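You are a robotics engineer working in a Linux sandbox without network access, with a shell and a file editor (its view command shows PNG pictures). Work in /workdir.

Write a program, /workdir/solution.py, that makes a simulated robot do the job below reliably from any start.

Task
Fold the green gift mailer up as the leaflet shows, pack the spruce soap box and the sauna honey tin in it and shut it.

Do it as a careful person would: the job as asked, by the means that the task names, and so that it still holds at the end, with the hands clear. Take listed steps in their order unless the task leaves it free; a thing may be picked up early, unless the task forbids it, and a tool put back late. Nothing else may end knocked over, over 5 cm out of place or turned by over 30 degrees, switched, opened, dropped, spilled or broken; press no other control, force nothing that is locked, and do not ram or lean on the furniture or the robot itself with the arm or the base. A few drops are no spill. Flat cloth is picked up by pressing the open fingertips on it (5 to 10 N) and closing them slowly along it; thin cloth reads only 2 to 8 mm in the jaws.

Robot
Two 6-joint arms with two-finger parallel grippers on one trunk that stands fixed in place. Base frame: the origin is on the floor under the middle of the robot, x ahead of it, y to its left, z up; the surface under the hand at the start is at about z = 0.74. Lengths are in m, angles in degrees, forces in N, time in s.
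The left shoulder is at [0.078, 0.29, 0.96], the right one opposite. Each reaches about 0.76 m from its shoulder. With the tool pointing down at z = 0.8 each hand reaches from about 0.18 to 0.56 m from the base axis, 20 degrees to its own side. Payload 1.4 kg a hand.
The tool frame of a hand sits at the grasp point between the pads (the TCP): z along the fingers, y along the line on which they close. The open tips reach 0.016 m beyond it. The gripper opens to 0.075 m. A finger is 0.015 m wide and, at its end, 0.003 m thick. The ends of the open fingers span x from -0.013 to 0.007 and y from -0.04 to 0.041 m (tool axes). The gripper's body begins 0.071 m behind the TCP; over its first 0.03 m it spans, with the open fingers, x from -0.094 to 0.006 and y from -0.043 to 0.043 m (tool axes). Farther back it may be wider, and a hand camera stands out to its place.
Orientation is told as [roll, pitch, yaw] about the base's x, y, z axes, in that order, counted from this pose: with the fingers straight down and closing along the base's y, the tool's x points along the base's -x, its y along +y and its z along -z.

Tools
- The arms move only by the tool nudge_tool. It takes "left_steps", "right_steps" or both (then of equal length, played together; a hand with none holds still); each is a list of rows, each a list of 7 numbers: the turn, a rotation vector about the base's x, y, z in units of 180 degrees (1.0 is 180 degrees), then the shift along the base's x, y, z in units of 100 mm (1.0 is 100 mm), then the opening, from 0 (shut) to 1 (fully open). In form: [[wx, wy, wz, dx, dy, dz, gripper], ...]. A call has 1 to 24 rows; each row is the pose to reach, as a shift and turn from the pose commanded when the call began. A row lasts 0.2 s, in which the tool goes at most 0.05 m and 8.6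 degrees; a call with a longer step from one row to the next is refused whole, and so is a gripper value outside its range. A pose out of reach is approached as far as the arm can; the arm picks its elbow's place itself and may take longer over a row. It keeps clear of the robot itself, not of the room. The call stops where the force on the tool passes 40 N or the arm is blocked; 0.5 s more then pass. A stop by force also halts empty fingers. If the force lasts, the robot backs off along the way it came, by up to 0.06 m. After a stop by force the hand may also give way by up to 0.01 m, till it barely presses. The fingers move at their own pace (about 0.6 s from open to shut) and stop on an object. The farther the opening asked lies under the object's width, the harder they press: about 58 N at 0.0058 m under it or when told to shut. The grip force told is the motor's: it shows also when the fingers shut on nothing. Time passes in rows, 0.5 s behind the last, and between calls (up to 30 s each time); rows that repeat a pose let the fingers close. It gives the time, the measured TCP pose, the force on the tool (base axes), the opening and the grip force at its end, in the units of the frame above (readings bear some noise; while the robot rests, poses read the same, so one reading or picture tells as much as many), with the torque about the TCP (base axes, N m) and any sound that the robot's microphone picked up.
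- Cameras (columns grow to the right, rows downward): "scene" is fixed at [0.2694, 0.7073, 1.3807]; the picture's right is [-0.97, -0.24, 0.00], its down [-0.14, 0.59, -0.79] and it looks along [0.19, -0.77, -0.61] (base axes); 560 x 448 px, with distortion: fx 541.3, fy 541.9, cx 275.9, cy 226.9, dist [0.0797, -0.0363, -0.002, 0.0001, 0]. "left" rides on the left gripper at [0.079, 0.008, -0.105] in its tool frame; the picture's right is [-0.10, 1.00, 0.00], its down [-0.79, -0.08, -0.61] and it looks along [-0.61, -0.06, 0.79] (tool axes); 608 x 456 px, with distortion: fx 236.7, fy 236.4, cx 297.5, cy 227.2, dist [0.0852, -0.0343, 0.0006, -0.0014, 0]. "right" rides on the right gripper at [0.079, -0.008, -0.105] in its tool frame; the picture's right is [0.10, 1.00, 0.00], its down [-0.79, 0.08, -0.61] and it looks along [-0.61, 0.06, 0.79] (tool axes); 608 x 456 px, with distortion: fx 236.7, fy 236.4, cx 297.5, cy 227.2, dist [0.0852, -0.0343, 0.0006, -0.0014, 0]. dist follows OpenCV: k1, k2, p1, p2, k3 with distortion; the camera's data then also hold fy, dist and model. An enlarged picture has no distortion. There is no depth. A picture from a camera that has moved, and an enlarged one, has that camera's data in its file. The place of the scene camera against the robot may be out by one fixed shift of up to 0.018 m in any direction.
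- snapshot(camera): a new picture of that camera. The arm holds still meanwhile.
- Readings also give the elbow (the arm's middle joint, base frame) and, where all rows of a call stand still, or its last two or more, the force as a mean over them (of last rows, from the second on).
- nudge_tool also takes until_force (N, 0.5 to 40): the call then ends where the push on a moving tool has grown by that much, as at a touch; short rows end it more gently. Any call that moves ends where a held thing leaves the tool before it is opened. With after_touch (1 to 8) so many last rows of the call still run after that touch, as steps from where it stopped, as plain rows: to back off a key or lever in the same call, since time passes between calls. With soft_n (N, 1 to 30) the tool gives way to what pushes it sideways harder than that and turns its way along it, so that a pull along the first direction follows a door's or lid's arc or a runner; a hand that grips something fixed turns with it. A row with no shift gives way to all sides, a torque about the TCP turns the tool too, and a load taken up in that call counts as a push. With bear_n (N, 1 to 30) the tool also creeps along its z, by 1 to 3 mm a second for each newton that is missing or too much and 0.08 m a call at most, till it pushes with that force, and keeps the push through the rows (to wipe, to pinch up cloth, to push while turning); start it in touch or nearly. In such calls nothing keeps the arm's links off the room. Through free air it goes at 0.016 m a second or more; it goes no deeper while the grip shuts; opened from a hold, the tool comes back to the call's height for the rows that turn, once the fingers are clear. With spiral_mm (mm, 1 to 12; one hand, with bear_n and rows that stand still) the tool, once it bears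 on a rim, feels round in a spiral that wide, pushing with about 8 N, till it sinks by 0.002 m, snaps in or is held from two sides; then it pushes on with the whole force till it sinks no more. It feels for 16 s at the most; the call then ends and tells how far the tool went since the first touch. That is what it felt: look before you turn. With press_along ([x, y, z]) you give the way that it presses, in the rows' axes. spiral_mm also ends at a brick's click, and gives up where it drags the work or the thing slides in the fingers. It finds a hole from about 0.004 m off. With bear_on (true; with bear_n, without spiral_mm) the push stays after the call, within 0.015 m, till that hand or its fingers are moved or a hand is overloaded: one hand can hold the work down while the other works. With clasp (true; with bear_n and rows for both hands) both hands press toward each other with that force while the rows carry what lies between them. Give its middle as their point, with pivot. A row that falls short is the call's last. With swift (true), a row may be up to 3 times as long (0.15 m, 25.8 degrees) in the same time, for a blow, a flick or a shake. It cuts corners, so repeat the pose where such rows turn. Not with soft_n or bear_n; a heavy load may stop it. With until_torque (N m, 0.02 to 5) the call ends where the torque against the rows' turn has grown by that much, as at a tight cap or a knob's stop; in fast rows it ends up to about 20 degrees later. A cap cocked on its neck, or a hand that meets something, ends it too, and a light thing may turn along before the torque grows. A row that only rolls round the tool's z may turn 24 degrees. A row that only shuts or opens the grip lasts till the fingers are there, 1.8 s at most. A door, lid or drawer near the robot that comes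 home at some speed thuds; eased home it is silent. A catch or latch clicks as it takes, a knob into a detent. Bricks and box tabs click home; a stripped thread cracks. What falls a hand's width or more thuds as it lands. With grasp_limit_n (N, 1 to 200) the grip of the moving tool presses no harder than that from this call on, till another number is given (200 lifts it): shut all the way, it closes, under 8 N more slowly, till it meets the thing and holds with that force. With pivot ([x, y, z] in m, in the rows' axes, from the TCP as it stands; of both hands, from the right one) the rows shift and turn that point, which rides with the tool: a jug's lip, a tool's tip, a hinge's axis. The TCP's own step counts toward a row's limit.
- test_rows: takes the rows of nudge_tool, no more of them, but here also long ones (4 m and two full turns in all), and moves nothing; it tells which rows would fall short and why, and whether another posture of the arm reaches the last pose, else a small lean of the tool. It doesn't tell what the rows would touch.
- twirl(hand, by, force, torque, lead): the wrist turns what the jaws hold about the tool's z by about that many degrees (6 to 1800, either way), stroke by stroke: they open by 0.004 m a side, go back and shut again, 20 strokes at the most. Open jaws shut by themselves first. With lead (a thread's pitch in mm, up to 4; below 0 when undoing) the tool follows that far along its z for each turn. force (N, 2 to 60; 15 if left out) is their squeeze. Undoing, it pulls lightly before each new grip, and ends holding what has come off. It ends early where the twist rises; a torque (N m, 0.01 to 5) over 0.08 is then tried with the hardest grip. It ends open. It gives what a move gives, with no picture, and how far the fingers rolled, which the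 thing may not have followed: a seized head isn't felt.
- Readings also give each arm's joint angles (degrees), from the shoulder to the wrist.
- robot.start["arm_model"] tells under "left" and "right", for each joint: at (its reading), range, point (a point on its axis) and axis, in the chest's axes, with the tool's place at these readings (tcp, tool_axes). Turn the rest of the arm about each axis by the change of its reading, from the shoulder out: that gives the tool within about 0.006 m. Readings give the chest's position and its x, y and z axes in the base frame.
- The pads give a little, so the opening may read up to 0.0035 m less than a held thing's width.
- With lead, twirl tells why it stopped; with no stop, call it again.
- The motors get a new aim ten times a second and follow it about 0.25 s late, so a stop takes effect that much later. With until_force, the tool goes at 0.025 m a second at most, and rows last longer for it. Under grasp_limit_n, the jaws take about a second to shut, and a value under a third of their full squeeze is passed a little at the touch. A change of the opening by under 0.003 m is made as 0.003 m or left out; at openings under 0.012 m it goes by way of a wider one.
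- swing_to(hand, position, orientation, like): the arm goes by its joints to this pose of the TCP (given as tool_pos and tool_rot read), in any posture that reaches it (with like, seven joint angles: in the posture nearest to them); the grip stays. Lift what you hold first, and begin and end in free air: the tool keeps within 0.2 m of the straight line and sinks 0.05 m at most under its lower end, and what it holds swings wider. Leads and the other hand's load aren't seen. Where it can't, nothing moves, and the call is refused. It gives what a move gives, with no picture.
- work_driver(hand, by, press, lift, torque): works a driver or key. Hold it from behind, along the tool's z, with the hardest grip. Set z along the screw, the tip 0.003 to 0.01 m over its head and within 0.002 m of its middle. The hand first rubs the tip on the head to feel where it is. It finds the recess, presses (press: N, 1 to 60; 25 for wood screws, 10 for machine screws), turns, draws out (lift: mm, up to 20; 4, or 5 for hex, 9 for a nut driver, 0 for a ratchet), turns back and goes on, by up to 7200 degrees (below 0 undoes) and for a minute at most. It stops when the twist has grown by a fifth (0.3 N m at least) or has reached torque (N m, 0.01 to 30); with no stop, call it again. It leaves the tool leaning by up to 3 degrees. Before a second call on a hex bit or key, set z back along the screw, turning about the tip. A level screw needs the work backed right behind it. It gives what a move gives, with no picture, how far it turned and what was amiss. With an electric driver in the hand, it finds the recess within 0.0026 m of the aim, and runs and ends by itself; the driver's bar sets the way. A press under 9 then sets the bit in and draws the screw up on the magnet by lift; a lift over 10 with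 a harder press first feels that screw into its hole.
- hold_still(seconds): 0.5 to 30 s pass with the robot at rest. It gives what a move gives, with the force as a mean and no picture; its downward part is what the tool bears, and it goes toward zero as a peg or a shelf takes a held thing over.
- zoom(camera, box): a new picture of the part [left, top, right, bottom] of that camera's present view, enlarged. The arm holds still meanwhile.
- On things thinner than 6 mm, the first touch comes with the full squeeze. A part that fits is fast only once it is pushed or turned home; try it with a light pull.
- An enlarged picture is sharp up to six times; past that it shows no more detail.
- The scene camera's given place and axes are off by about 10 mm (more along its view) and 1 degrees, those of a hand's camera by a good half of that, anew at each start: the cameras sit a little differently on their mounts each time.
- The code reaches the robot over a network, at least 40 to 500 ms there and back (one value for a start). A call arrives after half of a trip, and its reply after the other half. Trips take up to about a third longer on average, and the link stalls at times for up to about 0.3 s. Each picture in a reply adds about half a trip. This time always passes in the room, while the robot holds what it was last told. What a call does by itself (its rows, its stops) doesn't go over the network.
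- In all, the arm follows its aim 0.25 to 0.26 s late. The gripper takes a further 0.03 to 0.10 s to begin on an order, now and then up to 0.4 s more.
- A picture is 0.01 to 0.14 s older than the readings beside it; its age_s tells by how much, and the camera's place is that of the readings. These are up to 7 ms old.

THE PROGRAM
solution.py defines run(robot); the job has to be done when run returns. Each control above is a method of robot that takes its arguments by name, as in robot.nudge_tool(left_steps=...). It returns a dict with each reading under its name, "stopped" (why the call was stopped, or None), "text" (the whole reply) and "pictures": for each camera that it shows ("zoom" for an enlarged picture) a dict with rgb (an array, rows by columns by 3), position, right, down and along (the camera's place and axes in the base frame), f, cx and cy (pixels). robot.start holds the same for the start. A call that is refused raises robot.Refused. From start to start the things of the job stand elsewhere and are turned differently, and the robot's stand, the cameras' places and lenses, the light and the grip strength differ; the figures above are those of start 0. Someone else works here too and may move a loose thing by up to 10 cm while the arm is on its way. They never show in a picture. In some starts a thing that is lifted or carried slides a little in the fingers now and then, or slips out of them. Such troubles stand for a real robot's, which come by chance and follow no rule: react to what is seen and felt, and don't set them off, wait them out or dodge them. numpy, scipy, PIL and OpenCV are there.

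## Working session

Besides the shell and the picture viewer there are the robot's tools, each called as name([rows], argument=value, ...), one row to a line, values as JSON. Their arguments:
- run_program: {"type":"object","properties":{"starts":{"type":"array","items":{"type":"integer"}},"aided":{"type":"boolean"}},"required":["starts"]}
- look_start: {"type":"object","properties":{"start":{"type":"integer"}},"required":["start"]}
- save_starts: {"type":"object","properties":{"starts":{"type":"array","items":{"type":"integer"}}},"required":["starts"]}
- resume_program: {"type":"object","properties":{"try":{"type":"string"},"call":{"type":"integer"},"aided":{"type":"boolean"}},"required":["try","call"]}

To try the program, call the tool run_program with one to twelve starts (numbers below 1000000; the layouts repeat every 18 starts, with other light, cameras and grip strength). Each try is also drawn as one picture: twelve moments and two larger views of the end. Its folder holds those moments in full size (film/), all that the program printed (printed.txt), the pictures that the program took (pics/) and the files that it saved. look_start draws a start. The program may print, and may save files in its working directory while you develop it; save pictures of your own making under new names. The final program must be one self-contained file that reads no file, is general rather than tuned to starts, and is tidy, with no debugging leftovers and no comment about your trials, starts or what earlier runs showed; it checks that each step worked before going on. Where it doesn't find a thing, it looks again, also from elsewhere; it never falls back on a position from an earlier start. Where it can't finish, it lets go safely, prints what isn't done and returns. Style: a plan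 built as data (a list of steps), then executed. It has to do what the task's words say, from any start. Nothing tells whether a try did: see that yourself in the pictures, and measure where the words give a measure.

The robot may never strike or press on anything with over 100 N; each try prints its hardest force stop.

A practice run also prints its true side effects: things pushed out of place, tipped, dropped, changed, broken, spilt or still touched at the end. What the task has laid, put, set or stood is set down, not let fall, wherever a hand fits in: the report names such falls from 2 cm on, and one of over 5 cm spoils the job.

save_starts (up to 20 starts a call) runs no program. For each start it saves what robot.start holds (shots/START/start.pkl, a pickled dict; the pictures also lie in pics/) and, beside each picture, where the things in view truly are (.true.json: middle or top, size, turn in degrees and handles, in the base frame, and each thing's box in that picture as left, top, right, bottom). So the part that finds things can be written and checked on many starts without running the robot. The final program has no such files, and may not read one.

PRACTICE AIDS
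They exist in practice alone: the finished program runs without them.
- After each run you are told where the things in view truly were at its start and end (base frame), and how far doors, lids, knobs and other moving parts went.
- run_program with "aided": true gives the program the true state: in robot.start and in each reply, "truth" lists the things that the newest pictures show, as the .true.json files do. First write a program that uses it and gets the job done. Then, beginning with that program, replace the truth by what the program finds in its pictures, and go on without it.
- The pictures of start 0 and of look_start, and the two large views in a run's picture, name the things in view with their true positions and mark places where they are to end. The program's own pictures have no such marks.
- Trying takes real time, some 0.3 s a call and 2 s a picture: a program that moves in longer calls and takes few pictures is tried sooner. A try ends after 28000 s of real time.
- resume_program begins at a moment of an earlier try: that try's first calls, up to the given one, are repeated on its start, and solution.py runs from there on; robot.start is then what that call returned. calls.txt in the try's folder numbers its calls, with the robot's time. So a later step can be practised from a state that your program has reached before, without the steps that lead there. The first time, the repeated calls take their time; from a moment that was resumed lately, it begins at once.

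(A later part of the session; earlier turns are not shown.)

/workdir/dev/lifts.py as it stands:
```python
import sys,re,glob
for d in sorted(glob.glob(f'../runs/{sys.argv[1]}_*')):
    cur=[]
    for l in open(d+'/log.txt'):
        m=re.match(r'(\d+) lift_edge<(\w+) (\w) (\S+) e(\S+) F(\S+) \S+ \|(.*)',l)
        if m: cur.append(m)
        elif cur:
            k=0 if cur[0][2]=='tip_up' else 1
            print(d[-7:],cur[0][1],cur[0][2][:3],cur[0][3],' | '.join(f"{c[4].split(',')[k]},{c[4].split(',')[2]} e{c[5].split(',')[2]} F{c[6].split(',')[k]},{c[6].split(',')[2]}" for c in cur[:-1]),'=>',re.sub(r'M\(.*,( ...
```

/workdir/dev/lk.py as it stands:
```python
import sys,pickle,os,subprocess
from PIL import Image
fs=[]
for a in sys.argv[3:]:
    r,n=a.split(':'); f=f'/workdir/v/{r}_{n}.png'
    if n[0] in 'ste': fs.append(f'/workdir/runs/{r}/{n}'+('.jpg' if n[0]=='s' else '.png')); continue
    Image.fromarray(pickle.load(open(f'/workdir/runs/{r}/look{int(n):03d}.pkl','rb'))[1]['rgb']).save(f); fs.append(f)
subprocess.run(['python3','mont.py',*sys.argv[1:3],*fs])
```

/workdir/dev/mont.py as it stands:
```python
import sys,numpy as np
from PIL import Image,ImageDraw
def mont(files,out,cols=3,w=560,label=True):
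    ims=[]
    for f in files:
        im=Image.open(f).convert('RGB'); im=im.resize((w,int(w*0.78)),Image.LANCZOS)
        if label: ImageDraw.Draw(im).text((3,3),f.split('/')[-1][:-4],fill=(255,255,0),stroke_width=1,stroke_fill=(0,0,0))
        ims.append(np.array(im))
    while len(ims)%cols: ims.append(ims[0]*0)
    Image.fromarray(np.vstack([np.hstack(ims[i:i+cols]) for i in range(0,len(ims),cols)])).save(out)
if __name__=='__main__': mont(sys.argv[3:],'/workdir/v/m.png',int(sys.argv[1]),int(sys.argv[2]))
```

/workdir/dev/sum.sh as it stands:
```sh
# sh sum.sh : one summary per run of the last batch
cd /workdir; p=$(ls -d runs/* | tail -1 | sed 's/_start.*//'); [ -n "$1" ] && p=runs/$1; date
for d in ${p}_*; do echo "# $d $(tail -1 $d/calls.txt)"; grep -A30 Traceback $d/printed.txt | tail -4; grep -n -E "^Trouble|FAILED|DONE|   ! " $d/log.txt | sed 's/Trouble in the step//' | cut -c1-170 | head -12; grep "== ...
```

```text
truly, parts that move: green gift mailer back wall turns from 90 (shut) to 0 (open) degrees: -0 at the start, -0 to 163.2 on the way, 91.2 at the end; green gift mailer right outer wall turns from 90 (shut) to 0 (open) degrees: -0 at the start, -0 to 90.4 on the way, 89.6 at the end; green gift mailer front wall turns from 90 (shut) to 0 (open) degrees: -0 at the start, -0 to 157.3 on the way, 89.2 at the end; green gift mailer right back ear turns from 90 (shut) to 0 (open) degrees: 0 at the start, -76.5 to 164.8 on the way, 89.5 at the end; green gift mailer right front ear turns from 90 (shut) to 0 (open) degrees: -0 at the start, -52.1 to 165.9 on the way, 89.5 at the end; green gift mailer right wall top turns from 90 (shut) to 0 (open) degrees: 0 at the start, -0.3 to 99.3 on the way, 80.5 at the end; green gift mailer left outer wall turns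 from 90 (shut) to 0 (open) degrees: -0 at the start, -0 to 90.5 on the way, 89.6 at the end; green gift mailer left back ear turns from 90 (shut) to 0 (open) degrees: 0 at the start, -76.5 to 166.9 on the way, 90.1 at the end

start 16: the program ran to its end; ended at 153 s after 143 calls; force stops 0; side effects: none; picture: runs/081_start16/film.png
truly, at the start (base frame, m): green gift mailer middle [0.284, -0.105, 0.741], turned -79.0 degrees; spruce soap box middle [0.294, 0.262, 0.753], turned -99.0 degrees; green gift mailer inside top [0.287, -0.104, 0.743], turned -79.0 degrees; sauna honey tin middle [0.385, 0.24, 0.753], turned -109.0 degrees; small order tray middle [0.338, 0.251, 0.745], turned -103.0 degrees; green gift mailer front wall middle [0.201, -0.121, 0.741], turned to 0.0 degrees (shut 90.0, open 0.0); green gift mailer back wall middle [0.367, -0.089, 0.741], turned to -0.0 degrees (shut 90.0, open 0.0); green gift mailer right outer wall middle [0.306, -0.222, 0.741], turned to -0.0 degrees (shut 90.0, open 0.0); green gift mailer left inner wall middle [0.248, 0.078, 0.741], turned to 0.0 degrees (shut 90.0, open 0.0); green gift mailer left outer wall middle [0.261, 0.012, 0.741], turned to -0.0 degrees (shut 90.0, open 0.0); green gift mailer right front ear middle [0.223, -0.228, 0.741], turned to -0.0 degrees (shut 90.0, open 0.0); green gift mailer left front ear middle [0.181, -0.014, 0.741], turned to -0.0 degrees (shut 90.0, open 0.0); green gift mailer right back ear middle [0.386, -0.196, 0.741], turned to 0.0 degrees (shut 90.0, open 0.0); green gift mailer left back ear middle [0.344, 0.018, 0.741], turned to 0.0 degrees (shut 90.0, open 0.0); green gift mailer right wall top middle [0.313, -0.255, 0.741], turned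 to 0.0 degrees (shut 90.0, open 0.0); green gift mailer left lid wing middle [0.429, 0.025, 0.741], turned to 0.0 degrees (shut 90.0, open 0.0)
truly, at the end (base frame, m): green gift mailer middle [0.407, -0.091, 0.759], turned -110.0 degrees; spruce soap box middle [0.294, 0.262, 0.753], turned -99.0 degrees; green gift mailer inside top [0.411, -0.092, 0.759], turned -110.0 degrees; sauna honey tin middle [0.385, 0.24, 0.753], turned -109.0 degrees; green gift mailer right back ear middle [0.446, -0.22, 0.742], turned to 0.0 degrees (shut 90.0, open 0.0); green gift mailer back wall middle [0.484, -0.119, 0.742], turned to 18.1 degrees (shut 90.0, open 0.0); green gift mailer right lid wing middle [0.528, -0.24, 0.742], turned to 0.6 degrees (shut 90.0, open 0.0); green gift mailer lid middle [0.562, -0.147, 0.742], turned to 0.1 degrees (shut 90.0, open 0.0); green gift mailer right outer wall middle [0.367, -0.202, 0.759], turned to 0.9 degrees (shut 90.0, open 0.0); green gift mailer left front ear middle [0.385, 0.034, 0.802], turned to -0.6 degrees (shut 90.0, open 0.0); green gift mailer right wall top middle [0.355, -0.234, 0.76], turned to 0.1 degrees (shut 90.0, open 0.0); green gift mailer front wall middle [0.347, -0.069, 0.803], turned to 46.5 degrees (shut 90.0, open 0.0); green gift mailer right inner wall middle [0.344, -0.266, 0.76], turned to -0.0 degrees (shut 90.0, open 0.0); green gift mailer right front ear middle [0.31, -0.171, 0.802], turned to -1.4 degrees (shut 90.0, open 0.0); green gift mailer left outer wall middle [0.448, 0.021, 0.759], turned to 0.9 degrees (shut 90.0, open 0.0); green gift mailer tuck flap middle [0.637, -0.174, 0.742], turned to 0.0 degrees (shut 90.0, open 0.0)
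truly, parts that move: green gift mailer front wall turns from 90 (shut) to 0 (open) degrees: 0 at the start, 0 to 87.5 on the way, 46.5 at the end; green gift mailer back wall turns from 90 (shut) to 0 (open) degrees: -0 at the start, -0 to 71.3 on the way, 18.1 at the end; green gift mailer right outer wall turns from 90 (shut) to 0 (open) degrees: -0 at the start, -0 to 3 on the way, 0.9 at the end; green gift mailer left inner wall turns from 90 (shut) to 0 (open) degrees: 0 at the start, 0 to 0 on the way, -0 at the end; green gift mailer left outer wall turns from 90 (shut) to 0 (open) degrees: -0 at the start, -0 to 3.3 on the way, 0.9 at the end; green gift mailer right front ear turns from 90 (shut) to 0 (open) degrees: -0 at the start, -1.4 to -0 on the way, -1.4 at the end; green gift mailer left front ear turns from 90 (shut) to 0 (open) degrees: -0 at the start, -0.7 to -0 on the way, -0.6 at the end; green gift mailer right back ear turns from 90 (shut) to 0 (open) degrees: 0 at the start, 0 to 0.9 on the way, 0 at the end

start 17: the program ran to its end; ended at 605 s after 420 calls; force stops 0; side effects: none; picture: runs/081_start17/film.png
truly, at the start (base frame, m): green gift mailer middle [0.384, -0.171, 0.741], turned -88.0 degrees; spruce soap box middle [0.39, 0.144, 0.753], turned -112.0 degrees; green gift mailer inside top [0.388, -0.171, 0.743], turned -88.0 degrees; sauna honey tin middle [0.474, 0.103, 0.753], turned -122.0 degrees; water jug middle [0.485, 0.67, 0.912], turned -70.0 degrees; green gift mailer front wall middle [0.3, -0.174, 0.741], turned to 0.0 degrees (shut 90.0, open 0.0); green gift mailer left front ear middle [0.297, -0.065, 0.741], turned to -0.0 degrees (shut 90.0, open 0.0); green gift mailer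 left outer wall middle [0.38, -0.052, 0.741], turned to -0.0 degrees (shut 90.0, open 0.0); green gift mailer right front ear middle [0.305, -0.283, 0.741], turned to -0.0 degrees (shut 90.0, open 0.0); green gift mailer left wall top middle [0.378, -0.018, 0.741], turned to 0.0 degrees (shut 90.0, open 0.0); green gift mailer back wall middle [0.468, -0.168, 0.741], turned to -0.0 degrees (shut 90.0, open 0.0); green gift mailer right outer wall middle [0.388, -0.29, 0.741], turned to -0.0 degrees (shut 90.0, open 0.0); green gift mailer left inner wall middle [0.377, 0.015, 0.741], turned to 0.0 degrees (shut 90.0, open 0.0); green gift mailer left back ear middle [0.463, -0.059, 0.741], turned to 0.0 degrees (shut 90.0, open 0.0); green gift mailer right wall top middle [0.389, -0.324, 0.741], turned to 0.0 degrees (shut 90.0, open 0.0); green gift mailer right back ear middle [0.471, -0.277, 0.741], turned to 0.0 degrees (shut 90.0, open 0.0)
truly, at the end (base frame, m): green gift mailer middle [0.388, -0.08, 0.741], turned -101.0 degrees; spruce soap box middle [0.389, -0.111, 0.752], turned -11.0 degrees; green gift mailer inside top [0.392, -0.08, 0.743], turned -101.0 degrees; sauna honey tin middle [0.392, -0.044, 0.752], turned -110.0 degrees; green gift mailer right wall top middle [0.373, -0.163, 0.803], turned to 80.2 degrees (shut 90.0, open 0.0); green gift mailer left wall top middle [0.404, 0.004, 0.803], turned to 80.5 degrees (shut 90.0, open 0.0); small order tray middle [0.431, 0.124, 0.745], turned -116.0 degrees; green gift mailer right outer wall middle [0.372, -0.167, 0.772], turned to 89.6 degrees (shut 90.0, open 0.0); green gift mailer left outer wall middle [0.405, 0.008, 0.772], turned to 89.6 degrees (shut 90.0, open 0.0); green gift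 mailer right inner wall middle [0.373, -0.16, 0.774], turned to 99.0 degrees (shut 90.0, open 0.0); green gift mailer left inner wall middle [0.403, 0.001, 0.774], turned to 98.8 degrees (shut 90.0, open 0.0); green gift mailer left lid wing middle [0.403, -0.005, 0.778], turned to 92.7 degrees (shut 90.0, open 0.0); green gift mailer right lid wing middle [0.376, -0.152, 0.778], turned to 98.8 degrees (shut 90.0, open 0.0); green gift mailer lid middle [0.389, -0.08, 0.8], turned to 91.5 degrees (shut 90.0, open 0.0); green gift mailer tuck flap middle [0.338, -0.07, 0.771], turned to 88.1 degrees (shut 90.0, open 0.0); green gift mailer front wall middle [0.335, -0.07, 0.772], turned to 89.3 degrees (shut 90.0, open 0.0)
truly, parts that move: green gift mailer front wall turns from 90 (shut) to 0 (open) degrees: 0 at the start, 0 to 153.4 on the way, 89.3 at the end; green gift mailer left front ear turns from 90 (shut) to 0 (open) degrees: -0 at the start, -38.9 to 165.1 on the way, 89.5 at the end; green gift mailer left outer wall turns from 90 (shut) to 0 (open) degrees: -0 at the start, -0 to 90.5 on the way, 89.6 at the end; green gift mailer right front ear turns from 90 (shut) to 0 (open) degrees: -0 at the start, -38.9 to 167.6 on the way, 89.5 at the end; green gift mailer left wall top turns from 90 (shut) to 0 (open) degrees: 0 at the start, -0.2 to 98.7 on the way, 80.5 at the end; green gift mailer back wall turns from 90 (shut) to 0 (open) degrees: -0 at the start, -0 to 163.5 on the way, 91 at the end; green gift mailer right outer wall turns from 90 (shut) to 0 (open) degrees: -0 at the start, -0 to 90.5 on the way, 89.6 at the end; green gift mailer left inner wall turns from 90 (shut) to 0 (open) degrees: 0 at the start, 0 to 111.5 on the way, 98.8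 at the end
```

```bash
cd /workdir/dev; sh sum.sh; python3 lifts.py 081 | tail -40 | cut -c1-200; cat lg.sh
```

```text
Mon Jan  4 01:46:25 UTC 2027
# runs/081_start0 489 670.3 s zoom
241:   ! stopped in row 1 (left hand): the held thing left the tool; the commanded pose is now the measured one []
429: "shut the lid": the lid has not stayed shut.
441:   ! None ['row 12 (row 12: joint 3 at its end (1 is at the shoulder); short by 0.008 m and 0.0 degrees)']
443: "shut the lid": the lid is out of reach.
445:   ! None ['row 2 (row 2: joint 3 at its end (1 is at the shoulder); short by 0.039 m and 1.0 degrees)']
456:   ! None ['row 3 (row 3: joint 3 at its end (1 is at the shoulder); short by 0.008 m and 0.0 degrees)']
458: "shut the lid": the lid is out of reach.
460:   ! None ['row 2 (row 2: joint 3 at its end (1 is at the shoulder); short by 0.019 m and 0.0 degrees)']
463:FAILED 22 shut the lid
== ckpt 21 call 438 t=603.3 fold the tuck flap | B=88 F=90 lbe=90 lfe=90 li=88 lo=90 lt=92 lw=93 L=-1 rbe=89 rfe=88 ri=101 ro=89 rt=80 rw=93 T=44 391,-74,0,-9,0
# runs/081_start1 154 220.4 s zoom
91: "fold the back wall up": the back wall does not stay up.
110: "fold the back wall up": the back wall does not stay up.
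129: "fold the back wall up": the back wall does not stay up.
133:FAILED 4 fold the back wall up
== ckpt 3 call 82 t=111.2 raise the front wall | B=29 F=44 lbe=1 lo=2 L=0 ro=2 391,-168,1,-20,0
# runs/081_start10 562 639.4 s zoom
97: "slide the blank there": the blank does not follow the hands.
333:   ! stopped in row 2 (left hand): the held thing left the tool; the commanded pose is now the measured one []
521:DONE
== ckpt 22 call 561 t=639.1 shut the lid | B=91 F=89 lbe=90 lfe=90 li=86 lo=90 lt=94 lw=95 L=92 rbe=89 rfe=90 ri=100 ro=90 rt=80 rw=91 T=88 398,-85,1,-10,0
# runs/081_start11 473 600.7 s zoom
49:   ! stopped in row 13 (right hand): the force on the tool passed its limit at 40 N (the readings are from after the stop); the command []
51: "raise the front wall": the left arm did not get through its move.
199:   ! stopped in row 1 (left hand): the held thing left the tool; the commanded pose is now the measured one []
254:   ! stopped in row 1 (right hand): the held thing left the tool; the commanded pose is now the measured one []
256:   ! stopped in row 1 (right hand): the held thing left the tool; the commanded pose is now the measured one []
392: "shut the lid": the lid has not stayed shut.
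421: "shut the lid": the lid has not stayed shut.
447:DONE
== ckpt 22 call 472 t=600.1 shut the lid | B=91 F=90 lbe=90 lfe=90 li=86 lo=90 lt=94 lw=94 L=78 rbe=90 rfe=90 ri=100 ro=90 rt=81 rw=94 T=99 396,-84,1,-5,0
# runs/081_start14 467 580.8 s zoom
249:   ! stopped in row 2 (left hand): the held thing left the tool; the commanded pose is now the measured one []
441:DONE
== ckpt 22 call 466 t=580.2 shut the lid | B=91 F=90 lbe=90 lfe=88 li=98 lo=90 lt=80 lw=92 L=91 rbe=89 rfe=89 ri=100 ro=90 rt=80 rw=94 T=88 395,-81,0,-9,0
# runs/081_start16 143 152.7 s zoom
95: "raise the front wall": the walls have not come up.
109: "raise the front wall": the front wall is not in the jaws.
122: "raise the front wall": the front wall is not in the jaws.
126:FAILED 3 raise the front wall
== ckpt 2 call 77 t=79.3 slide the blank there | 392,-95,0,-17,0
# runs/081_start17 420 604.3 s zoom
204:   ! stopped in row 1 (left hand): the held thing left the tool; the commanded pose is now the measured one []
206:   ! stopped in row 2 (left hand): the held thing left the tool; the commanded pose is now the measured one []
259:   ! stopped in row 1 (right hand): the held thing left the tool; the commanded pose is now the measured one []
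290:   ! None ['row 1 (row 1: the arm would meet the other arm; short by 0.005 m and 0.0 degrees)']
292: "pack the spruce soap box": the spruce soap box has left the jaws.
400:DONE
== ckpt 22 call 419 t=603.1 shut the lid | B=90 F=90 lbe=89 lfe=90 li=100 lo=89 lt=80 lw=93 L=92 rbe=90 rfe=88 ri=100 ro=90 rt=80 rw=99 T=88 388,-80,0,-11,0
# runs/081_start4 399 502.3 s zoom
103:   ! None ["row 1 (row 1: the arm can't take that pose from this posture; short by 0.01 m and 2.0 degrees)"]
105: "fold the back wall up": the right arm did not get through its move.
163: "turn the right back ear in": the mailer does not keep its place.
257:   ! stopped in row 2 (left hand): the held thing left the tool; the commanded pose is now the measured one []
259:   ! stopped in row 2 (left hand): the held thing left the tool; the commanded pose is now the measured one []
271: "roll the left side over its ears": the left tabs have not clicked home.
302:   ! stopped in row 1 (left hand): the held thing left the tool; the commanded pose is now the measured one []
305:   ! stopped in row 2 (left hand): the force on the tool passed its limit at 41 N (the readings are from after the stop); the commanded []
307: "roll the left side over its ears": the left arm did not get through its move.
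337:   ! stopped in row 1 (left hand): the held thing left the tool; the commanded pose is now the measured one []
340:   ! stopped in row 2 (left hand): the held thing left the tool; the commanded pose is now the measured one []
342:   ! stopped in row 2 (left hand): the held thing left the tool; the commanded pose is now the measured one []
== ckpt 11 call 262 t=324.7 set the back wall square | B=80 F=90 lbe=84 lfe=89 lo=-0 rbe=82 rfe=87 ro=0 425,-173,2,-11,1
# runs/081_start8 485 592.0 s zoom
248:   ! stopped in row 1 (left hand): the held thing left the tool; the commanded pose is now the measured one []
302:   ! stopped in row 1 (right hand): the held thing left the tool; the commanded pose is now the measured one []
327:   ! stopped in row 9 (left hand): the held thing left the tool; the commanded pose is now the measured one []
329: "pack the spruce soap box": the spruce soap box has left the jaws.
458:DONE
== ckpt 22 call 484 t=591.4 shut the lid | B=91 F=90 lbe=90 lfe=90 li=95 lo=90 lt=85 lw=92 L=92 rbe=89 rfe=90 ri=101 ro=90 rt=80 rw=91 T=88 397,-64,1,-9,1
# runs/081_start9 415 595.1 s zoom
205:   ! stopped in row 2 (left hand): the held thing left the tool; the commanded pose is now the measured one []
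395:DONE
== ckpt 22 call 414 t=593.9 shut the lid | B=91 F=91 lbe=90 lfe=90 li=87 lo=90 lt=94 lw=94 L=89 rbe=90 rfe=90 ri=100 ro=90 rt=80 rw=93 T=91 385,-74,1,-10,0
_start0 109 tip l -120,1 e0 F0,1 | -119,1 e1 F0,5 | -120,1 e3 F1,9 | -110,1 e4 F-9,4 | -111,0 e3 F-5,19 =>  B=9 tilt9
_start0 240 lif l 223,0 e0 F1,2 | 223,-1 e0 F0,2 | 223,-2 e1 F1,6 | 223,-2 e2 F1,8 | 213,-1 e4 F11,6 | 213,-3 e2 F10,21 =>  li=9 lt=7
_start0 292 lif r -228,0 e0 F-1,2 | -228,0 e1 F-2,12 | -224,-1 e1 F-13,16 | -221,0 e1 F-10,9 | -214,1 e1 F-5,2 | -214,-1 e-1 F-11,23 =>  ri=15 rt=4
_start1 63 tip l -119,2 e1 F-4,1 | -118,1 e2 F-2,1 | -118,0 e2 F3,7 | -110,1 e4 F-11,1 | -112,-2 e1 F-7,17 =>  B=9 lo=2 ro=2 tilt9
start10 216 tip l -122,3 e2 F-5,5 | -122,3 e3 F-5,8 | -112,3 e5 F-11,2 | -113,1 e3 F-3,22 =>  B=11 lo=2 ro=2 tilt11
start10 345 lif l 225,1 e0 F1,1 | 224,-1 e0 F2,4 | 224,-1 e1 F2,6 | 224,-2 e2 F2,11 | 215,-1 e4 F9,12 | 214,-1 e3 F9,8 | 213,-3 e2 F9,20 =>  li=14 lt=6
start10 400 lif r -228,2 e1 F-1,2 | -226,0 e1 F-1,1 | -226,-1 e1 F0,3 | -226,-2 e2 F-1,9 | -223,-2 e3 F-12,16 | -215,-1 e3 F-8,5 | -215,-2 e2 F-9,24 =>  ri=16 rt=3
start11 42 tip l -121,1 e0 F-4,2 | -120,1 e1 F-1,4 | -120,1 e3 F-1,7 | -121,0 e4 F0,10 | -112,1 e6 F-10,5 | -113,-1 e4 F-4,21 =>  B=11 lo=2 ro=2 tilt11
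start11 191 lif l 225,1 e0 F0,1 | 225,-1 e0 F0,2 | 224,-2 e1 F0,4 | 224,-2 e2 F2,8 | 215,-1 e4 F10,6 | 215,-3 e2 F9,23 =>  li=13 lt=3
start11 244 lif r -226,1 e0 F0,1 | -226,-1 e0 F-1,2 | -226,-2 e1 F-1,2 | -226,-3 e1 F0,4 | -226,-3 e2 F0,13 | -222,-4 e3 F-12,17 | -222,-3 e2 F-12,13 | -214,-2 e3 F-7,0 | -214,-4 e1 F-8,23 =>  ri=8 rt
start14 109 tip l -121,2 e1 F0,2 | -121,0 e1 F-3,6 | -121,0 e2 F-3,9 | -111,1 e4 F-9,4 | -112,-1 e2 F-5,21 =>  tilt1
start14 117 tip l -123,1 e0 F-4,3 | -123,1 e1 F-4,7 | -109,1 e3 F-8,5 | -110,0 e2 F-8,18 =>  B=14 lo=3 ro=3 tilt14
start14 250 lif l 224,0 e0 F1,2 | 224,-1 e0 F-1,3 | 224,-2 e1 F0,8 | 215,-1 e3 F12,3 | 215,-3 e0 F11,23 =>  li=8 lt=8
start14 301 lif r -228,1 e1 F-1,2 | -228,0 e1 F0,2 | -228,-1 e2 F-1,6 | -227,-1 e3 F0,12 | -224,-1 e4 F-13,17 | -223,-1 e3 F-11,14 | -215,0 e3 F-8,3 | -215,-2 e1 F-8,26 =>  ri=16 rt=4
start16 86 tip l -121,3 e2 F-5,5 | -121,3 e3 F-1,6 | -121,2 e4 F-1,10 | -114,3 e6 F-10,6 | -115,2 e5 F-7,21 =>  B=11 lo=2 ro=2 tilt11
start17 64 tip l -120,2 e1 F-2,4 | -120,2 e2 F-1,4 | -120,1 e3 F-1,7 | -120,1 e4 F2,10 | -111,2 e6 F-11,6 | -112,-1 e4 F-8,21 =>  B=9 tilt9
start17 198 lif l 226,1 e1 F3,2 | 226,0 e1 F0,2 | 226,-1 e2 F-1,8 | 214,0 e3 F10,4 | 214,-3 e0 F8,22 =>  li=6 lt=10
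start17 254 lif r -223,0 e0 F-1,2 | -223,0 e1 F0,10 | -217,0 e2 F-10,13 | -216,0 e1 F-10,2 | -215,-1 e0 F-10,23 =>  ri=18 rt=4
_start4 86 tip l -120,3 e2 F-4,1 | -119,1 e2 F-5,4 | -120,1 e3 F4,9 | -111,1 e4 F-11,1 | -112,-1 e2 F-4,20 =>  B=11 lo=2 ro=2 tilt11
_start4 267 lif l 224,2 e1 F0,2 | 223,0 e1 F0,2 | 223,-1 e2 F0,6 | 224,-1 e3 F1,13 | 213,0 e5 F10,7 | 214,-2 e3 F10,20 =>  li=12
_start8 115 tip l -121,1 e0 F-2,2 | -122,1 e1 F-1,4 | -122,1 e3 F0,8 | -111,1 e4 F-10,3 | -113,-1 e2 F-4,18 =>  B=6 tilt6
_start8 247 lif l 224,1 e0 F-1,2 | 224,-1 e0 F1,2 | 224,-1 e2 F0,4 | 224,-1 e3 F2,10 | 216,-1 e4 F10,8 | 216,-1 e3 F11,6 | 216,-2 e2 F12,20 =>  li=19 lt=4
_start8 301 lif r -228,1 e0 F-1,1 | -227,-1 e0 F-1,5 | -228,-1 e2 F0,14 | -223,-1 e3 F-13,19 | -223,0 e2 F-11,13 | -214,0 e2 F-6,2 | -215,-2 e0 F-7,28 =>  ri=13 rt=4
_start9 63 tip l -120,1 e0 F-4,1 | -119,0 e0 F-1,2 | -119,0 e2 F-4,5 | -119,-1 e3 F3,10 | -111,0 e4 F-7,2 | -112,-2 e2 F-4,20 =>  B=11 tilt11
_start9 199 lif l 226,1 e1 F2,2 | 226,-1 e0 F2,4 | 226,-1 e2 F1,6 | 226,-1 e3 F2,8 | 217,0 e5 F8,5 | 217,-2 e3 F9,24 =>  li=18 lt=4
_start9 253 lif r -226,1 e0 F-1,2 | -227,-1 e0 F-1,2 | -226,-1 e1 F-1,8 | -223,-2 e2 F-12,16 | -223,-2 e1 F-12,12 | -214,0 e1 F-9,-1 | -214,-3 e-1 F-8,25 =>  ri=8 rt=11
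# sh lg.sh run from to : log lines
sed -n "$2,$3p" /workdir/runs/$1/log.txt | grep -v -E "${4:-(let_go|travel|withdraw|release|take_front).* \|$}" | sed -E 's/<[a-z_]+//; s/ \|$//; s/\/0\.[0-2]( |$)/ /' | cut -c1-200
```

```bash
cd /workdir/dev; sh lg.sh 081_start0 414 430; echo; sh lg.sh 081_start11 378 393; echo; grep -A14 "== ckpt 21" ../runs/081_start9/log.txt | cut -c1-150; echo;  grep -A14 "== ckpt 21" ../runs/081_start14/log.txt | cut -c1-150; cat x0.py | head -70
```

```text
439 shut r 38,14,199 e-4,-6,-2 F3,2,0 g39 
440 shut r -35,13,122 e-5,-7,-2 F-1,2,3 g39 | B=91 L=40 T=95
441 push_on r -30,13,109 e-4,-7,-2 F-2,-1,4 g39 | T=114
442 push_on r -23,14,100 e1,-6,1 F-2,-1,4 g39/1.2 | L=37 T=127
443 shut r -24,17,79 e12,-3,9 F1,-1,3 g38/2.2 | L=47 T=137
444 shut r -51,18,74 e5,-2,3 F3,3,0 g41/0.6 | L=62 T=106
445 shut r -62,19,73 e2,-1,1 F4,2,0 g41/0.9 | L=66
446 shut r -68,18,57 e-2,-2,-1 F0,0,3 g41/0.5 | L=77 T=100
447 shut r -71,16,40 e-5,-4,-4 F1,1,4 g41/0.7 | L=89 T=91
448 shut r -72,16,35 e-6,-4,-5 F-6,-4,16 g41/1.2 | L=92 T=88
449 withdraw r -108,-10,101 e0,4,1 F1,1,0 g41 | L=80 T=98
453  look r 0.89 d5,-7,0 W384,-71,-9 L=80/80 T=100/98
Trouble in the step "shut the lid": the lid has not stayed shut.

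396 shut r -31,14,124 e-2,-6,0 F1,1,3 g39 | B=91 L=33 T=96
397 push_on r -31,14,108 e-1,-6,1 F-2,-2,5 g39/0.3 | L=38 T=110
398 push_on r -28,16,97 e1,-4,3 F-2,0,4 g39/0.8 | T=120
399 shut r -32,18,75 e9,-2,10 F-1,-1,6 g39/2.6 | L=54 T=126
400 shut r -52,21,77 e4,1,6 F1,0,1 g40/2.1 | L=59 T=100
401 shut r -64,19,73 e0,-1,1 F2,2,0 g40/1.3 | L=65 T=80
402 shut r -70,18,56 e-4,-2,-2 F1,0,2 g43 | L=77 T=67
403 shut r -73,17,41 e-7,-3,-3 F-4,-3,10 g43/0.8 | L=86 T=53
404 shut r -71,17,38 e-5,-3,-2 F-15,-4,24 g44/2.0
405 withdraw r -108,-10,103 e0,4,4 F1,1,0 g43 | L=48 T=62
409  look r 0.80 d-5,-8,1 W392,-72,-6 L=50/nan T=100/nan
Trouble in the step "shut the lid": the lid has not stayed shut.

== ckpt 21 call 398 t=567.6 fold the tuck flap | B=88 F=91 lbe=90 lfe=90 li=87 lo=90 lt=94 lw=94 L=-1 rbe=90 rfe=90 ri=100 ro=90 rt=80 rw=93 T=43 385,
399 shut r 45,15,201 e0,-5,-1 F3,2,0 g39/0.1 |
400 shut r -34,14,122 e-5,-6,-1 F-3,-1,4 g39/0.5 | B=91 L=42 T=97
401 push_on<shut r -29,14,108 e-2,-6,-2 F-2,-2,4 g39/0.5 | L=39 T=117
402 push_on<shut r -24,15,100 e3,-5,1 F-2,-1,5 g39/1.1 | T=127
403 shut r -25,17,79 e13,-3,10 F-1,-1,6 g39/2.3 | L=51 T=133
404 shut r -50,19,75 e6,-1,4 F4,2,-1 g42/0.9 | L=62 T=106
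405 shut r -60,19,75 e4,-1,3 F4,2,0 g42/1.4 | L=65
406 shut r -66,18,58 e0,-2,0 F0,0,4 g42/1.0 | L=77 T=101
407 shut r -69,18,41 e-3,-2,-3 F1,0,3 g42/1.1 | L=88 T=91
408 shut r -70,17,35 e-4,-3,-5 F-4,-4,13 g42/2.6 | L=92 T=88
409 withdraw<shut r -107,-10,101 e1,4,1 F1,2,0 g42/0.1 | L=89 T=91
410 withdraw<release l -24,131,138 e1,0,-5 F0,0,-2 g0/41.4 |
411 travel<park l -24,183,132 e-4,3,-3 F1,1,1 g70/0.0 |
412 travel<park r -20,-182,133 e0,-2,-2 F-3,0,-1 g70/0.1 |

== ckpt 21 call 450 t=557.3 fold the tuck flap | B=87 F=90 lbe=90 lfe=88 li=98 lo=90 lt=80 lw=92 L=-1 rbe=89 rfe=89 ri=100 ro=90 rt=80 rw=94 T=43 395,
451 shut r 43,17,201 e3,-3,0 F4,2,1 g39/0.0 |
452 shut r -28,13,125 e1,-7,1 F-1,0,4 g39/0.1 | B=91 L=36 T=104
453 push_on<shut r -31,14,108 e2,-6,1 F-2,-1,4 g39/0.1 | T=116
454 push_on<shut r -30,16,97 e6,-4,5 F-1,-1,5 g39/1.2 | L=40 T=123
455 shut r -34,18,74 e14,-2,11 F-1,0,6 g39/3.1 | L=55 T=129
456 shut r -53,19,73 e3,-1,2 F2,0,-2 g43/0.7 | L=62 T=106
457 shut r -60,18,74 e4,-2,2 F5,3,1 g43/1.8 |
458 shut r -67,17,57 e-1,-3,-1 F0,0,4 g43/0.6 | L=76 T=101
459 shut r -69,17,41 e-3,-3,-3 F0,0,4 g43/1.1 | L=87 T=92
460 shut r -71,17,34 e-5,-3,-6 F-2,-3,9 g43/1.7 | L=91 T=88
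461 withdraw<shut r -106,-13,102 e2,0,2 F2,2,-1 g43/0.0 |
462 withdraw<release l -25,132,138 e0,2,-3 F0,0,-2 g0/43.0 |
463 travel<park l -26,182,132 e-6,2,-3 F3,-1,0 g70/0.2 |
464 travel<park r -18,-182,136 e2,-2,1 F-3,0,-1 g70/0.1 |


import builtins,pickle,sys
from PIL import Image
np.set_printoptions(precision=1,suppress=True,linewidth=200)
def print(*a):
    with open('log.txt','a') as f: builtins.print(*a,file=f)
TN={'front wall':'front','back wall':'back','lid':'lid','tuck flap':'tuck'}
for _s in ('left','right'):
    for _a,_b in (('front ear','front ear'),('back ear','back ear'),('outer wall','outer'),('wall top','top'),('inner wall','inner'),('lid wing','wing')): TN[f'{_s} {_a}']=f'{_s} {_b}'
def ab(k): return 'S' if k=='base' else k[0].upper() if ' ' not in k else ''.join(w[0] for w in k.split())
def thing(r,n): return next((t for t in r.get('truth',[]) if t['name']==n),None)
def ff(a): return ','.join(f'{round(x):d}' for x in a)
class X(Job):
    def truth(s): return getattr(s,'tr',s.reading)
    def true_angles(s): return {TN[t['name'][18:]]:t['now'] for t in s.truth().get('truth',[]) if 'now' in t and t['name'][18:] in TN}
    def st(s):
        old=s.__dict__.setdefault('old',{}); o=''
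        for k,v in sorted(s.true_angles().items()):
            if abs(v-old.get(k,0))>1.9: old[k]=v; o+=f' {ab(k)}={v:.0f}'
        for n,k in (('green gift mailer','M'),('spruce soap box','SOAP'),('sauna honey tin','TIN'),('small order tray','TRAY')):
            m=thing(s.truth(),n)
            if m:
                v=np.r_[np.array(m['centre'])*1000-(0,0,741),(m['yaw']+90*(k=='M')+180)%360-180,m['tilt']]
                if np.abs(v-old.get(k,0)).max()>(2.5 if k=='M' else 6): old[k]=v; o+=f' {k}({ff(v)})'
        return o
    def who(s):
        f=sys._getframe(2); n=[]
        while f and f.f_code.co_name not in('attempt','run'):
            if f.f_code.co_name not in('move','go','must','carry','look'): n.append(f.f_code.co_name)
            f=f.f_back
        return '<'.join(n[:2])
    def play(s,rows,options):
        ok=super().play(rows,options); s.tr=s.reading
        with open('plays.pkl','ab') as f: pickle.dump((s.robot.n,dict(s.aim),{k:v for k,v in s.reading.items() if k not in('pictures','text')},options,set(s.adrift),list(rows[0][0])),f)
        if s.reading.get('heard'): print('   SOUND',s.reading['heard'])
        if not ok: print('   !',str(s.reading['stopped'])[:130],[str(v)[:130] for k,v in s.reading.items() if 'reach' in k])
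        return ok
    def move(s,paths,**k):
        ok=super().move(paths,**k)
        print(s.robot.n,s.who(),*[f"{NAME[h][0]} {ff(s.tip(h))} e{ff(s.tip(h)-s.pose[h].point)} F{ff(s.force(h))} g{s.width(h):.0f}/{s.grip(h):.1f}" for h in paths],'|'+s.st()); s.save()
        return ok
    def picture(s,hand):
        r=s.robot; s.tr=r.snapshot(camera=NAME[hand]); p=s.tr['pictures'][NAME[hand]]
        pickle.dump((hand,p,s.reading,s.tr.get('truth'),{k:getattr(s,k) for k in('state','doubt','rest','mount','mount_errors','angles')}),open(f'look{r.n:03d}.pkl','wb')); s.nl=r.n
        class R: snapshot=staticmethod(lambda camera:s.tr)
        s.robot=R
        try: return super().picture(hand)
        finally: s.robot=r
    def look(s,hand,loose=None,*a,**k):
        t=s.tool(hand)(TIP); ok=super().look(hand,loose,*a,**k); o=s.st()
        if s.truth().get('truth') and s.who()[:6] not in('survey','pack'): s.scene()
        T=s.true_angles(); print(f'{s.nl}  look {NAME[hand][0]} {s.share:.2f} d{ff(s.tool(hand)(TIP)-t)} W{ff(s.state[22:])}',*[f"{ab(n)}={s.angles[n]:.0f}/{T.get(n,np.nan):.0f}" for n in loose or {}],'|'+o+s.st())
        return ok
    def look_for(s,th,*a,**k):
        p=super().look_for(th,*a,**k); t=thing(s.truth(),th.name)
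        print(f'{s.nl}  find',th.name[:6],p and ff([*p.t[:2],p.yaw]),t and ff([*np.array(t['centre'][:2])*1000,t['yaw']]),'|'+s.st()); return p
    def scene(s):
        s.tr=s.robot.snapshot(camera='scene'); s.sc=s.tr['pictures']['scene']; Image.fromarray(s.sc['rgb']).save(f's{s.robot.n:03d}.jpg'); return s.sc
    def shot(s,name,at=(0,0,30),size=450):
        c=s.sc if hasattr(s,'sc') else s.scene(); d=s.work(at)/1000-c['position']; z=d@c['along']; u=c['cx']+c['f']*(d@c['right'])/z; v=c['cy']+c['f']*(d@c['down'])/z
        w=min(280,c['f']*size/2000/z); h=w*0.8; u=np.clip(u,w,560-w); v=np.clip(v,h,448-h)
        s.tr=s.robot.zoom(camera='scene',box=[int(u-w),int(v-h),int(u+w),int(v+h)]); Image.fromarray(s.tr['pictures']['zoom']['rgb']).save(name+'.png')
    def let_go(s):
        s.shot(f't{s.robot.n:03d}'); super().let_go(); s.shot(f't{s.robot.n:03d}')
    def save(s):
        d={k:v for k,v in s.__dict__.items() if k not in('robot','tr','sc','view')}|{'reading':{k:v for k,v in s.reading.items() if k not in('pictures','text')},'seen_at':{t.name:p for t,p in s.seen_at.items()},'over_box':set()}
        with open('states.pkl','ab') as f: pickle.dump((s.robot.n,d),f)
    def ckpt(s,k):
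        s.save()
```

```bash
cd /workdir/dev; sh lg.sh 081_start1 60 92; echo; sh lg.sh 081_start16 84 110; echo; sh lg.sh 081_start4 94 128
```

```text
65 lift_edge l -118,60,0 e3,-2,2 F3,-4,7 g67 
66 lift_edge l -110,62,1 e4,0,4 F-11,3,1 g68/3.6
67 lift_edge l -112,63,-2 e2,1,1 F-7,-2,17 g67/1.6
68 lift_edge l -127,63,25 e-1,1,0 F-1,2,1 g67 | B=9 lo=2 ro=2 M(385,-166,9,-19,9)
69  look l 0.90 d-1,-2,0 W377,-177,-21 S=10/nan F=0/1
71 raise_front l -124,63,12 e-7,5,-3 F3,-3,-1 g67 
72 raise_front l 17,58,143 e8,1,3 F-7,2,-1 g40/1.0 | B=73 F=5 lbe=-3 M(421,-179,53,-19,73)
73 raise_front l 6,59,136 e-3,3,-4 F6,-3,1 g3/56.4 | B=67 M(416,-177,51,-19,67)
74 withdraw r 105,-62,80 e0,0,0 F-1,0,-2 g64 | B=61 L=4 M(426,-186,57,-15,65)
75 raise_front l -54,62,39 e7,0,3 F0,1,2 g3/56.2 | B=29 F=85 lbe=1 L=0 M(387,-167,2,-20,2)
77  look r 1.04 d-10,-8,2 W393,-179,-23 F=87/85 B=30/29
79 raise_front l -120,49,92 e2,-2,-2 F0,-1,-2 g50 | F=44 M(391,-168,1,-20,0)
81  look r 0.89 d1,2,-4 W387,-178,-22 F=46/44 B=27/nan S=-0/nan
== ckpt 3 call 82 t=111.2 raise the front wall | B=29 F=44 lbe=1 lo=2 L=0 ro=2 391,-168,1,-20,0
84  look l 0.94 d3,5,-2 W384,-180,-22 F=43/nan B=27/nan S=-1/nan
86 pin l -10,177,9 e0,-2,1 F1,0,1 g61 
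87 pin l -12,182,0 e-2,3,-7 F-6,1,18 g61 | lo=-0
88 pin l -13,183,-1 e-3,4,-8 F1,1,24 g61 
89 fold_back r 274,-38,83 e0,2,-1 F-6,-2,-1 g0/40.1
90  look r 0.95 d-5,-1,1 W388,-180,-22 B=26/28 L=0/-0
92 fold_back r 233,-41,116 e1,0,0 F5,2,0 g0/40.3
93 fold_back r 18,-32,34 e1,-2,-1 F-2,-1,1 g0/39.9
94 crease r -15,-35,25 e-25,-5,-4 F2,1,-1 g0/40.0
95 crease r -21,-38,16 e-28,-8,-9 F1,0,2 g0/39.9
96 crease r -24,-44,6 e-29,-14,-14 F-1,-2,1 g0/40.1
98 fold_back r 40,-220,170 e0,0,0 F4,0,1 g0/40.5
100  look r 0.84 d2,-1,-2 W388,-180,-22 B=26/nan L=1/nan F=46/nan
Trouble in the step "fold the back wall up": the back wall does not stay up.

92  look l 0.95 d1,-3,1 W367,-100,-21 S=11/nan F=-0/1
94 raise_front l -123,64,13 e-7,7,-3 F3,-2,-2 g67 
95 raise_front l 12,58,141 e3,1,2 F-6,2,0 g40/1.0 | B=71 F=6 lbe=-3 M(431,-105,53,-18,72)
96 raise_front l 5,57,137 e-4,1,-3 F5,-1,0 g3/51.2 | B=68 M(427,-104,51,-18,68)
97 withdraw r 105,-61,80 e1,1,0 F-1,0,-1 g63 | B=64 L=3 M(433,-108,56,-15,67)
98 raise_front l -56,61,38 e5,-1,2 F-1,0,4 g3/51.6 | B=4 F=87 lbe=-0 L=-4 M(409,-92,1,-18,1)
100  look r 0.85 d3,-4,-3 W377,-101,-23 F=91/88 B=1/4
102 raise_front l -105,52,93 e2,-2,-1 F0,0,-1 g50 | B=12 F=46 M(406,-91,11,-19,11)
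104  look r 0.91 d7,-2,0 W372,-98,-23 F=49/46 B=-0/12 S=10/nan
Trouble in the step "raise the front wall": the walls have not come up.
112 travel r 95,-29,29 e-6,-3,-1 F0,0,2 g64 | L=-2
113  look r 1.00 d-7,-4,3 W378,-97,-23
115 pin r 99,-11,9 e-1,-1,1 F0,1,2 g64 
116 pin r 93,-15,1 e-7,-5,-6 F2,-3,27 g64 
117 travel l -128,65,26 e-2,3,1 F0,0,2 g66 | B=8 M(405,-91,8,-19,8)
118  look l 0.98 d1,0,-1 W376,-96,-23 S=8/nan
120 raise_front l -123,64,8 e-6,6,-2 F2,-2,-2 g66 | F=42
121 raise_front l 18,58,144 e10,2,4 F-5,0,-1 g40/0.5 | B=57 F=56 L=0 M(429,-99,46,-20,57)
122 raise_front l 8,55,138 e-1,-1,-2 F5,-1,-1 g0/35.8 | B=18 F=47 M(408,-91,18,-20,19)
Trouble in the step "raise the front wall": the front wall is not in the jaws.

104  look r 0.90 d-3,1,-2 W386,-169,-22 F=46/44 B=27/nan S=-0/nan
== ckpt 3 call 105 t=127.8 raise the front wall | B=27 F=44 lbe=0 lo=2 ro=0 401,-166,1,-20,0
107  look l 0.95 d3,3,-2 W383,-170,-22 F=44/nan B=27/nan S=-1/nan
109 pin l -9,177,8 e1,-2,0 F-1,1,1 g60 
110 pin l -11,182,0 e-1,3,-7 F-1,1,20 g60 | lo=-0
111 pin l -12,182,0 e-2,3,-7 F-1,1,22 g60 
112 fold_back r 278,-39,81 e2,1,0 F-6,-1,0 g0/42.7
113  look r 0.86 d-23,10,1 W403,-183,-23 B=25/nan L=1/-0
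   ! None ["row 1 (row 1: the arm can't take that pose from this posture; short by 0.01 m and 2.0 degrees)"]
115 fold_back r 263,-49,74 e30,-8,-40 F-4,-2,0 g0/43.1
Trouble in the step "fold the back wall up": the right arm did not get through its move.
122  look l 0.97 d19,-3,1 W384,-173,-23 F=45/nan B=27/28 S=-2/nan
125  look l 0.93 d1,-3,-1 W385,-170,-23 F=46/44 B=27/nan S=-2/nan
127 pin l -10,179,9 e0,0,1 F0,0,2 g60 
128 pin l -14,183,0 e-4,4,-7 F-5,1,18 g60 
129 pin l -14,184,-1 e-4,5,-8 F-4,1,21 g60 
130 fold_back r 275,-44,77 e-2,-4,-1 F-4,-2,1 g0/42.9
131  look r 0.89 d-19,7,0 W401,-180,-24 B=23/nan L=0/-1
133 fold_back r 233,-46,103 e-6,-4,-3 F6,1,1 g0/42.9 | B=30 M(399,-165,1,-23,0)
134 fold_back r 1,-31,38 e-16,-1,3 F-1,-1,4 g0/43.2 | B=132
135 crease r -7,-31,25 e-17,-1,-5 F7,0,11 g0/43.1 | B=140 lbe=-5 rbe=-5 M(388,-158,0,-27,0)
136 crease r -12,-33,20 e-19,-3,-5 F9,-2,25 g0/43.6 | B=144 lbe=-12 rbe=-12
137 crease r -15,-34,15 e-20,-4,-5 F10,-2,30 g0/42.9 | B=147 lbe=-21 rbe=-21
139 fold_back r 31,-221,167 e-9,-1,-3 F3,-1,1 g0/42.5 | B=79 lbe=-7 rbe=-7
142  look r 0.80 d49,-3,-1 W373,-163,-29 B=84/nan L=-5/nan F=47/nan
145  look r 0.75 d1,-1,1 W372,-162,-29 B=84/nan L=-6/nan F=47/nan
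```

```bash
cd /workdir/dev; python3 lk.py 2 600 081_start4:113 081_start1:90 081_start1:s91 081_start4:142; grep -h -A3 "fold_back r 2[6-8]" ../runs/08*_*/log.txt ../runs/077*/log.txt | grep -E "look|fold_back r 2[2-4]" | paste - - | cut -c1-170
```

```text
136  look r 0.93 d-7,1,0 W387,-101,-22 B=25/27 L=1/-0 |	138 fold_back r 235,-43,110 e0,-2,-2 F7,2,0 g0/40.9 | B=35
90  look r 0.95 d-5,-1,1 W388,-180,-22 B=26/28 L=0/-0 |	92 fold_back r 233,-41,116 e1,0,0 F5,2,0 g0/40.3 |
114  look r 0.91 d-4,0,1 W389,-180,-22 B=25/28 L=1/-0 |	116 fold_back r 233,-40,113 e-1,1,0 F6,1,0 g0/42.7 |
138  look r 0.93 d-6,-1,1 W390,-180,-22 B=25/28 L=2/-0 |	140 fold_back r 234,-43,113 e1,-1,-1 F5,1,1 g0/42.9 |
242  look r 0.88 d-6,-1,0 W385,-113,-23 B=24/26 L=2/-0 |	244 fold_back r 238,-41,108 e1,1,-1 F6,2,0 g0/44.3 | B=34
87  look r 0.75 d-8,-1,-1 W389,-101,-21 B=24/28 L=2/-0 |	89 fold_back r 237,-43,108 e1,-1,-2 F6,2,0 g0/41.8 | B=34
143  look r 0.93 d-6,-1,0 W386,-103,-22 B=25/26 L=1/-0 |	145 fold_back r 235,-43,112 e0,-1,0 F6,1,0 g0/43.4 | B=35
92  look r 0.93 d-5,1,1 W385,-170,-22 B=25/27 L=1/-0 |	94 fold_back r 236,-43,112 e2,-1,-1 F5,1,-1 g0/42.1 | B=35
113  look r 0.86 d-23,10,1 W403,-183,-23 B=25/nan L=1/-0 |	131  look r 0.89 d-19,7,0 W401,-180,-24 B=23/nan L=0/-1 |
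133 fold_back r 233,-46,103 e-6,-4,-3 F6,1,1 g0/42.9 | B=30 M(399,-165,1,-23,0)	142  look r 0.91 d-7,1,-1 W384,-105,-24 B=21/nan L=0/-2 |
144 fold_back r 242,-42,100 e0,0,-2 F7,2,0 g0/34.7 | L=-0	91  look r 0.95 d-3,0,1 W388,-165,-21 B=25/27 L=0/-0 |
93 fold_back r 235,-42,113 e2,-1,-2 F7,1,1 g0/41.4 | B=36	117  look r 0.95 d-3,-1,0 W377,-96,-23 B=23/25 L=2/-0 |
119 fold_back r 241,-43,105 e2,-1,-1 F6,2,-1 g0/40.8 | B=31	89  look r 0.96 d-6,1,0 W384,-154,-22 B=26/28 L=2/0 |
91 fold_back r 236,-42,113 e3,-1,-2 F6,1,0 g0/43.6 | B=33	96  look r 0.70 d-4,2,1 W380,-163,-25 B=25/27 L=1/-0 |
98 fold_back r 235,-43,113 e1,-1,0 F5,1,0 g0/42.9 | B=35	206  look r 0.87 d-21,5,0 W402,-183,-22 B=27/nan L=-0/-0 |
208 fold_back r 227,-41,117 e-2,0,-1 F6,1,0 g0/39.7 | B=33	89  look r 0.98 d-5,3,1 W386,-100,-22 B=23/26 L=1/-0 |
91 fold_back r 241,-41,107 e3,1,-2 F6,1,0 g0/38.7 | B=31	94  look r 0.76 d-6,1,0 W384,-103,-22 B=24/27 L=3/-0 |
96 fold_back r 238,-42,109 e1,0,-1 F6,1,0 g0/44.4 | B=34	96  look r 0.93 d-4,-1,1 W385,-168,-22 B=26/28 L=-0/-0 |
98 fold_back r 232,-43,117 e2,-1,-1 F3,1,0 g0/41.4 | B=36	Traceback (most recent call last):
  File "/workdir/dev/mont.py", line 11, in <module>
    if __name__=='__main__': mont(sys.argv[3:],'/workdir/v/m.png',int(sys.argv[1]),int(sys.argv[2]))
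                             ~~~~^^^^^^^^^^^^^^^^^^^^^^^^^^^^^^^^^^^^^^^^^^^^^^^^^^^^^^^^^^^^^^^^^^^
  File "/workdir/dev/mont.py", line 6, in mont
    im=Image.open(f).convert('RGB'); im=im.resize((w,int(w*0.78)),Image.LANCZOS)
       ~~~~~~~~~~^^^
    fp = builtins.open(filename, "rb")
FileNotFoundError: [Errno 2] No such file or directory: '/workdir/runs/081_start1/s91.jpg'
```

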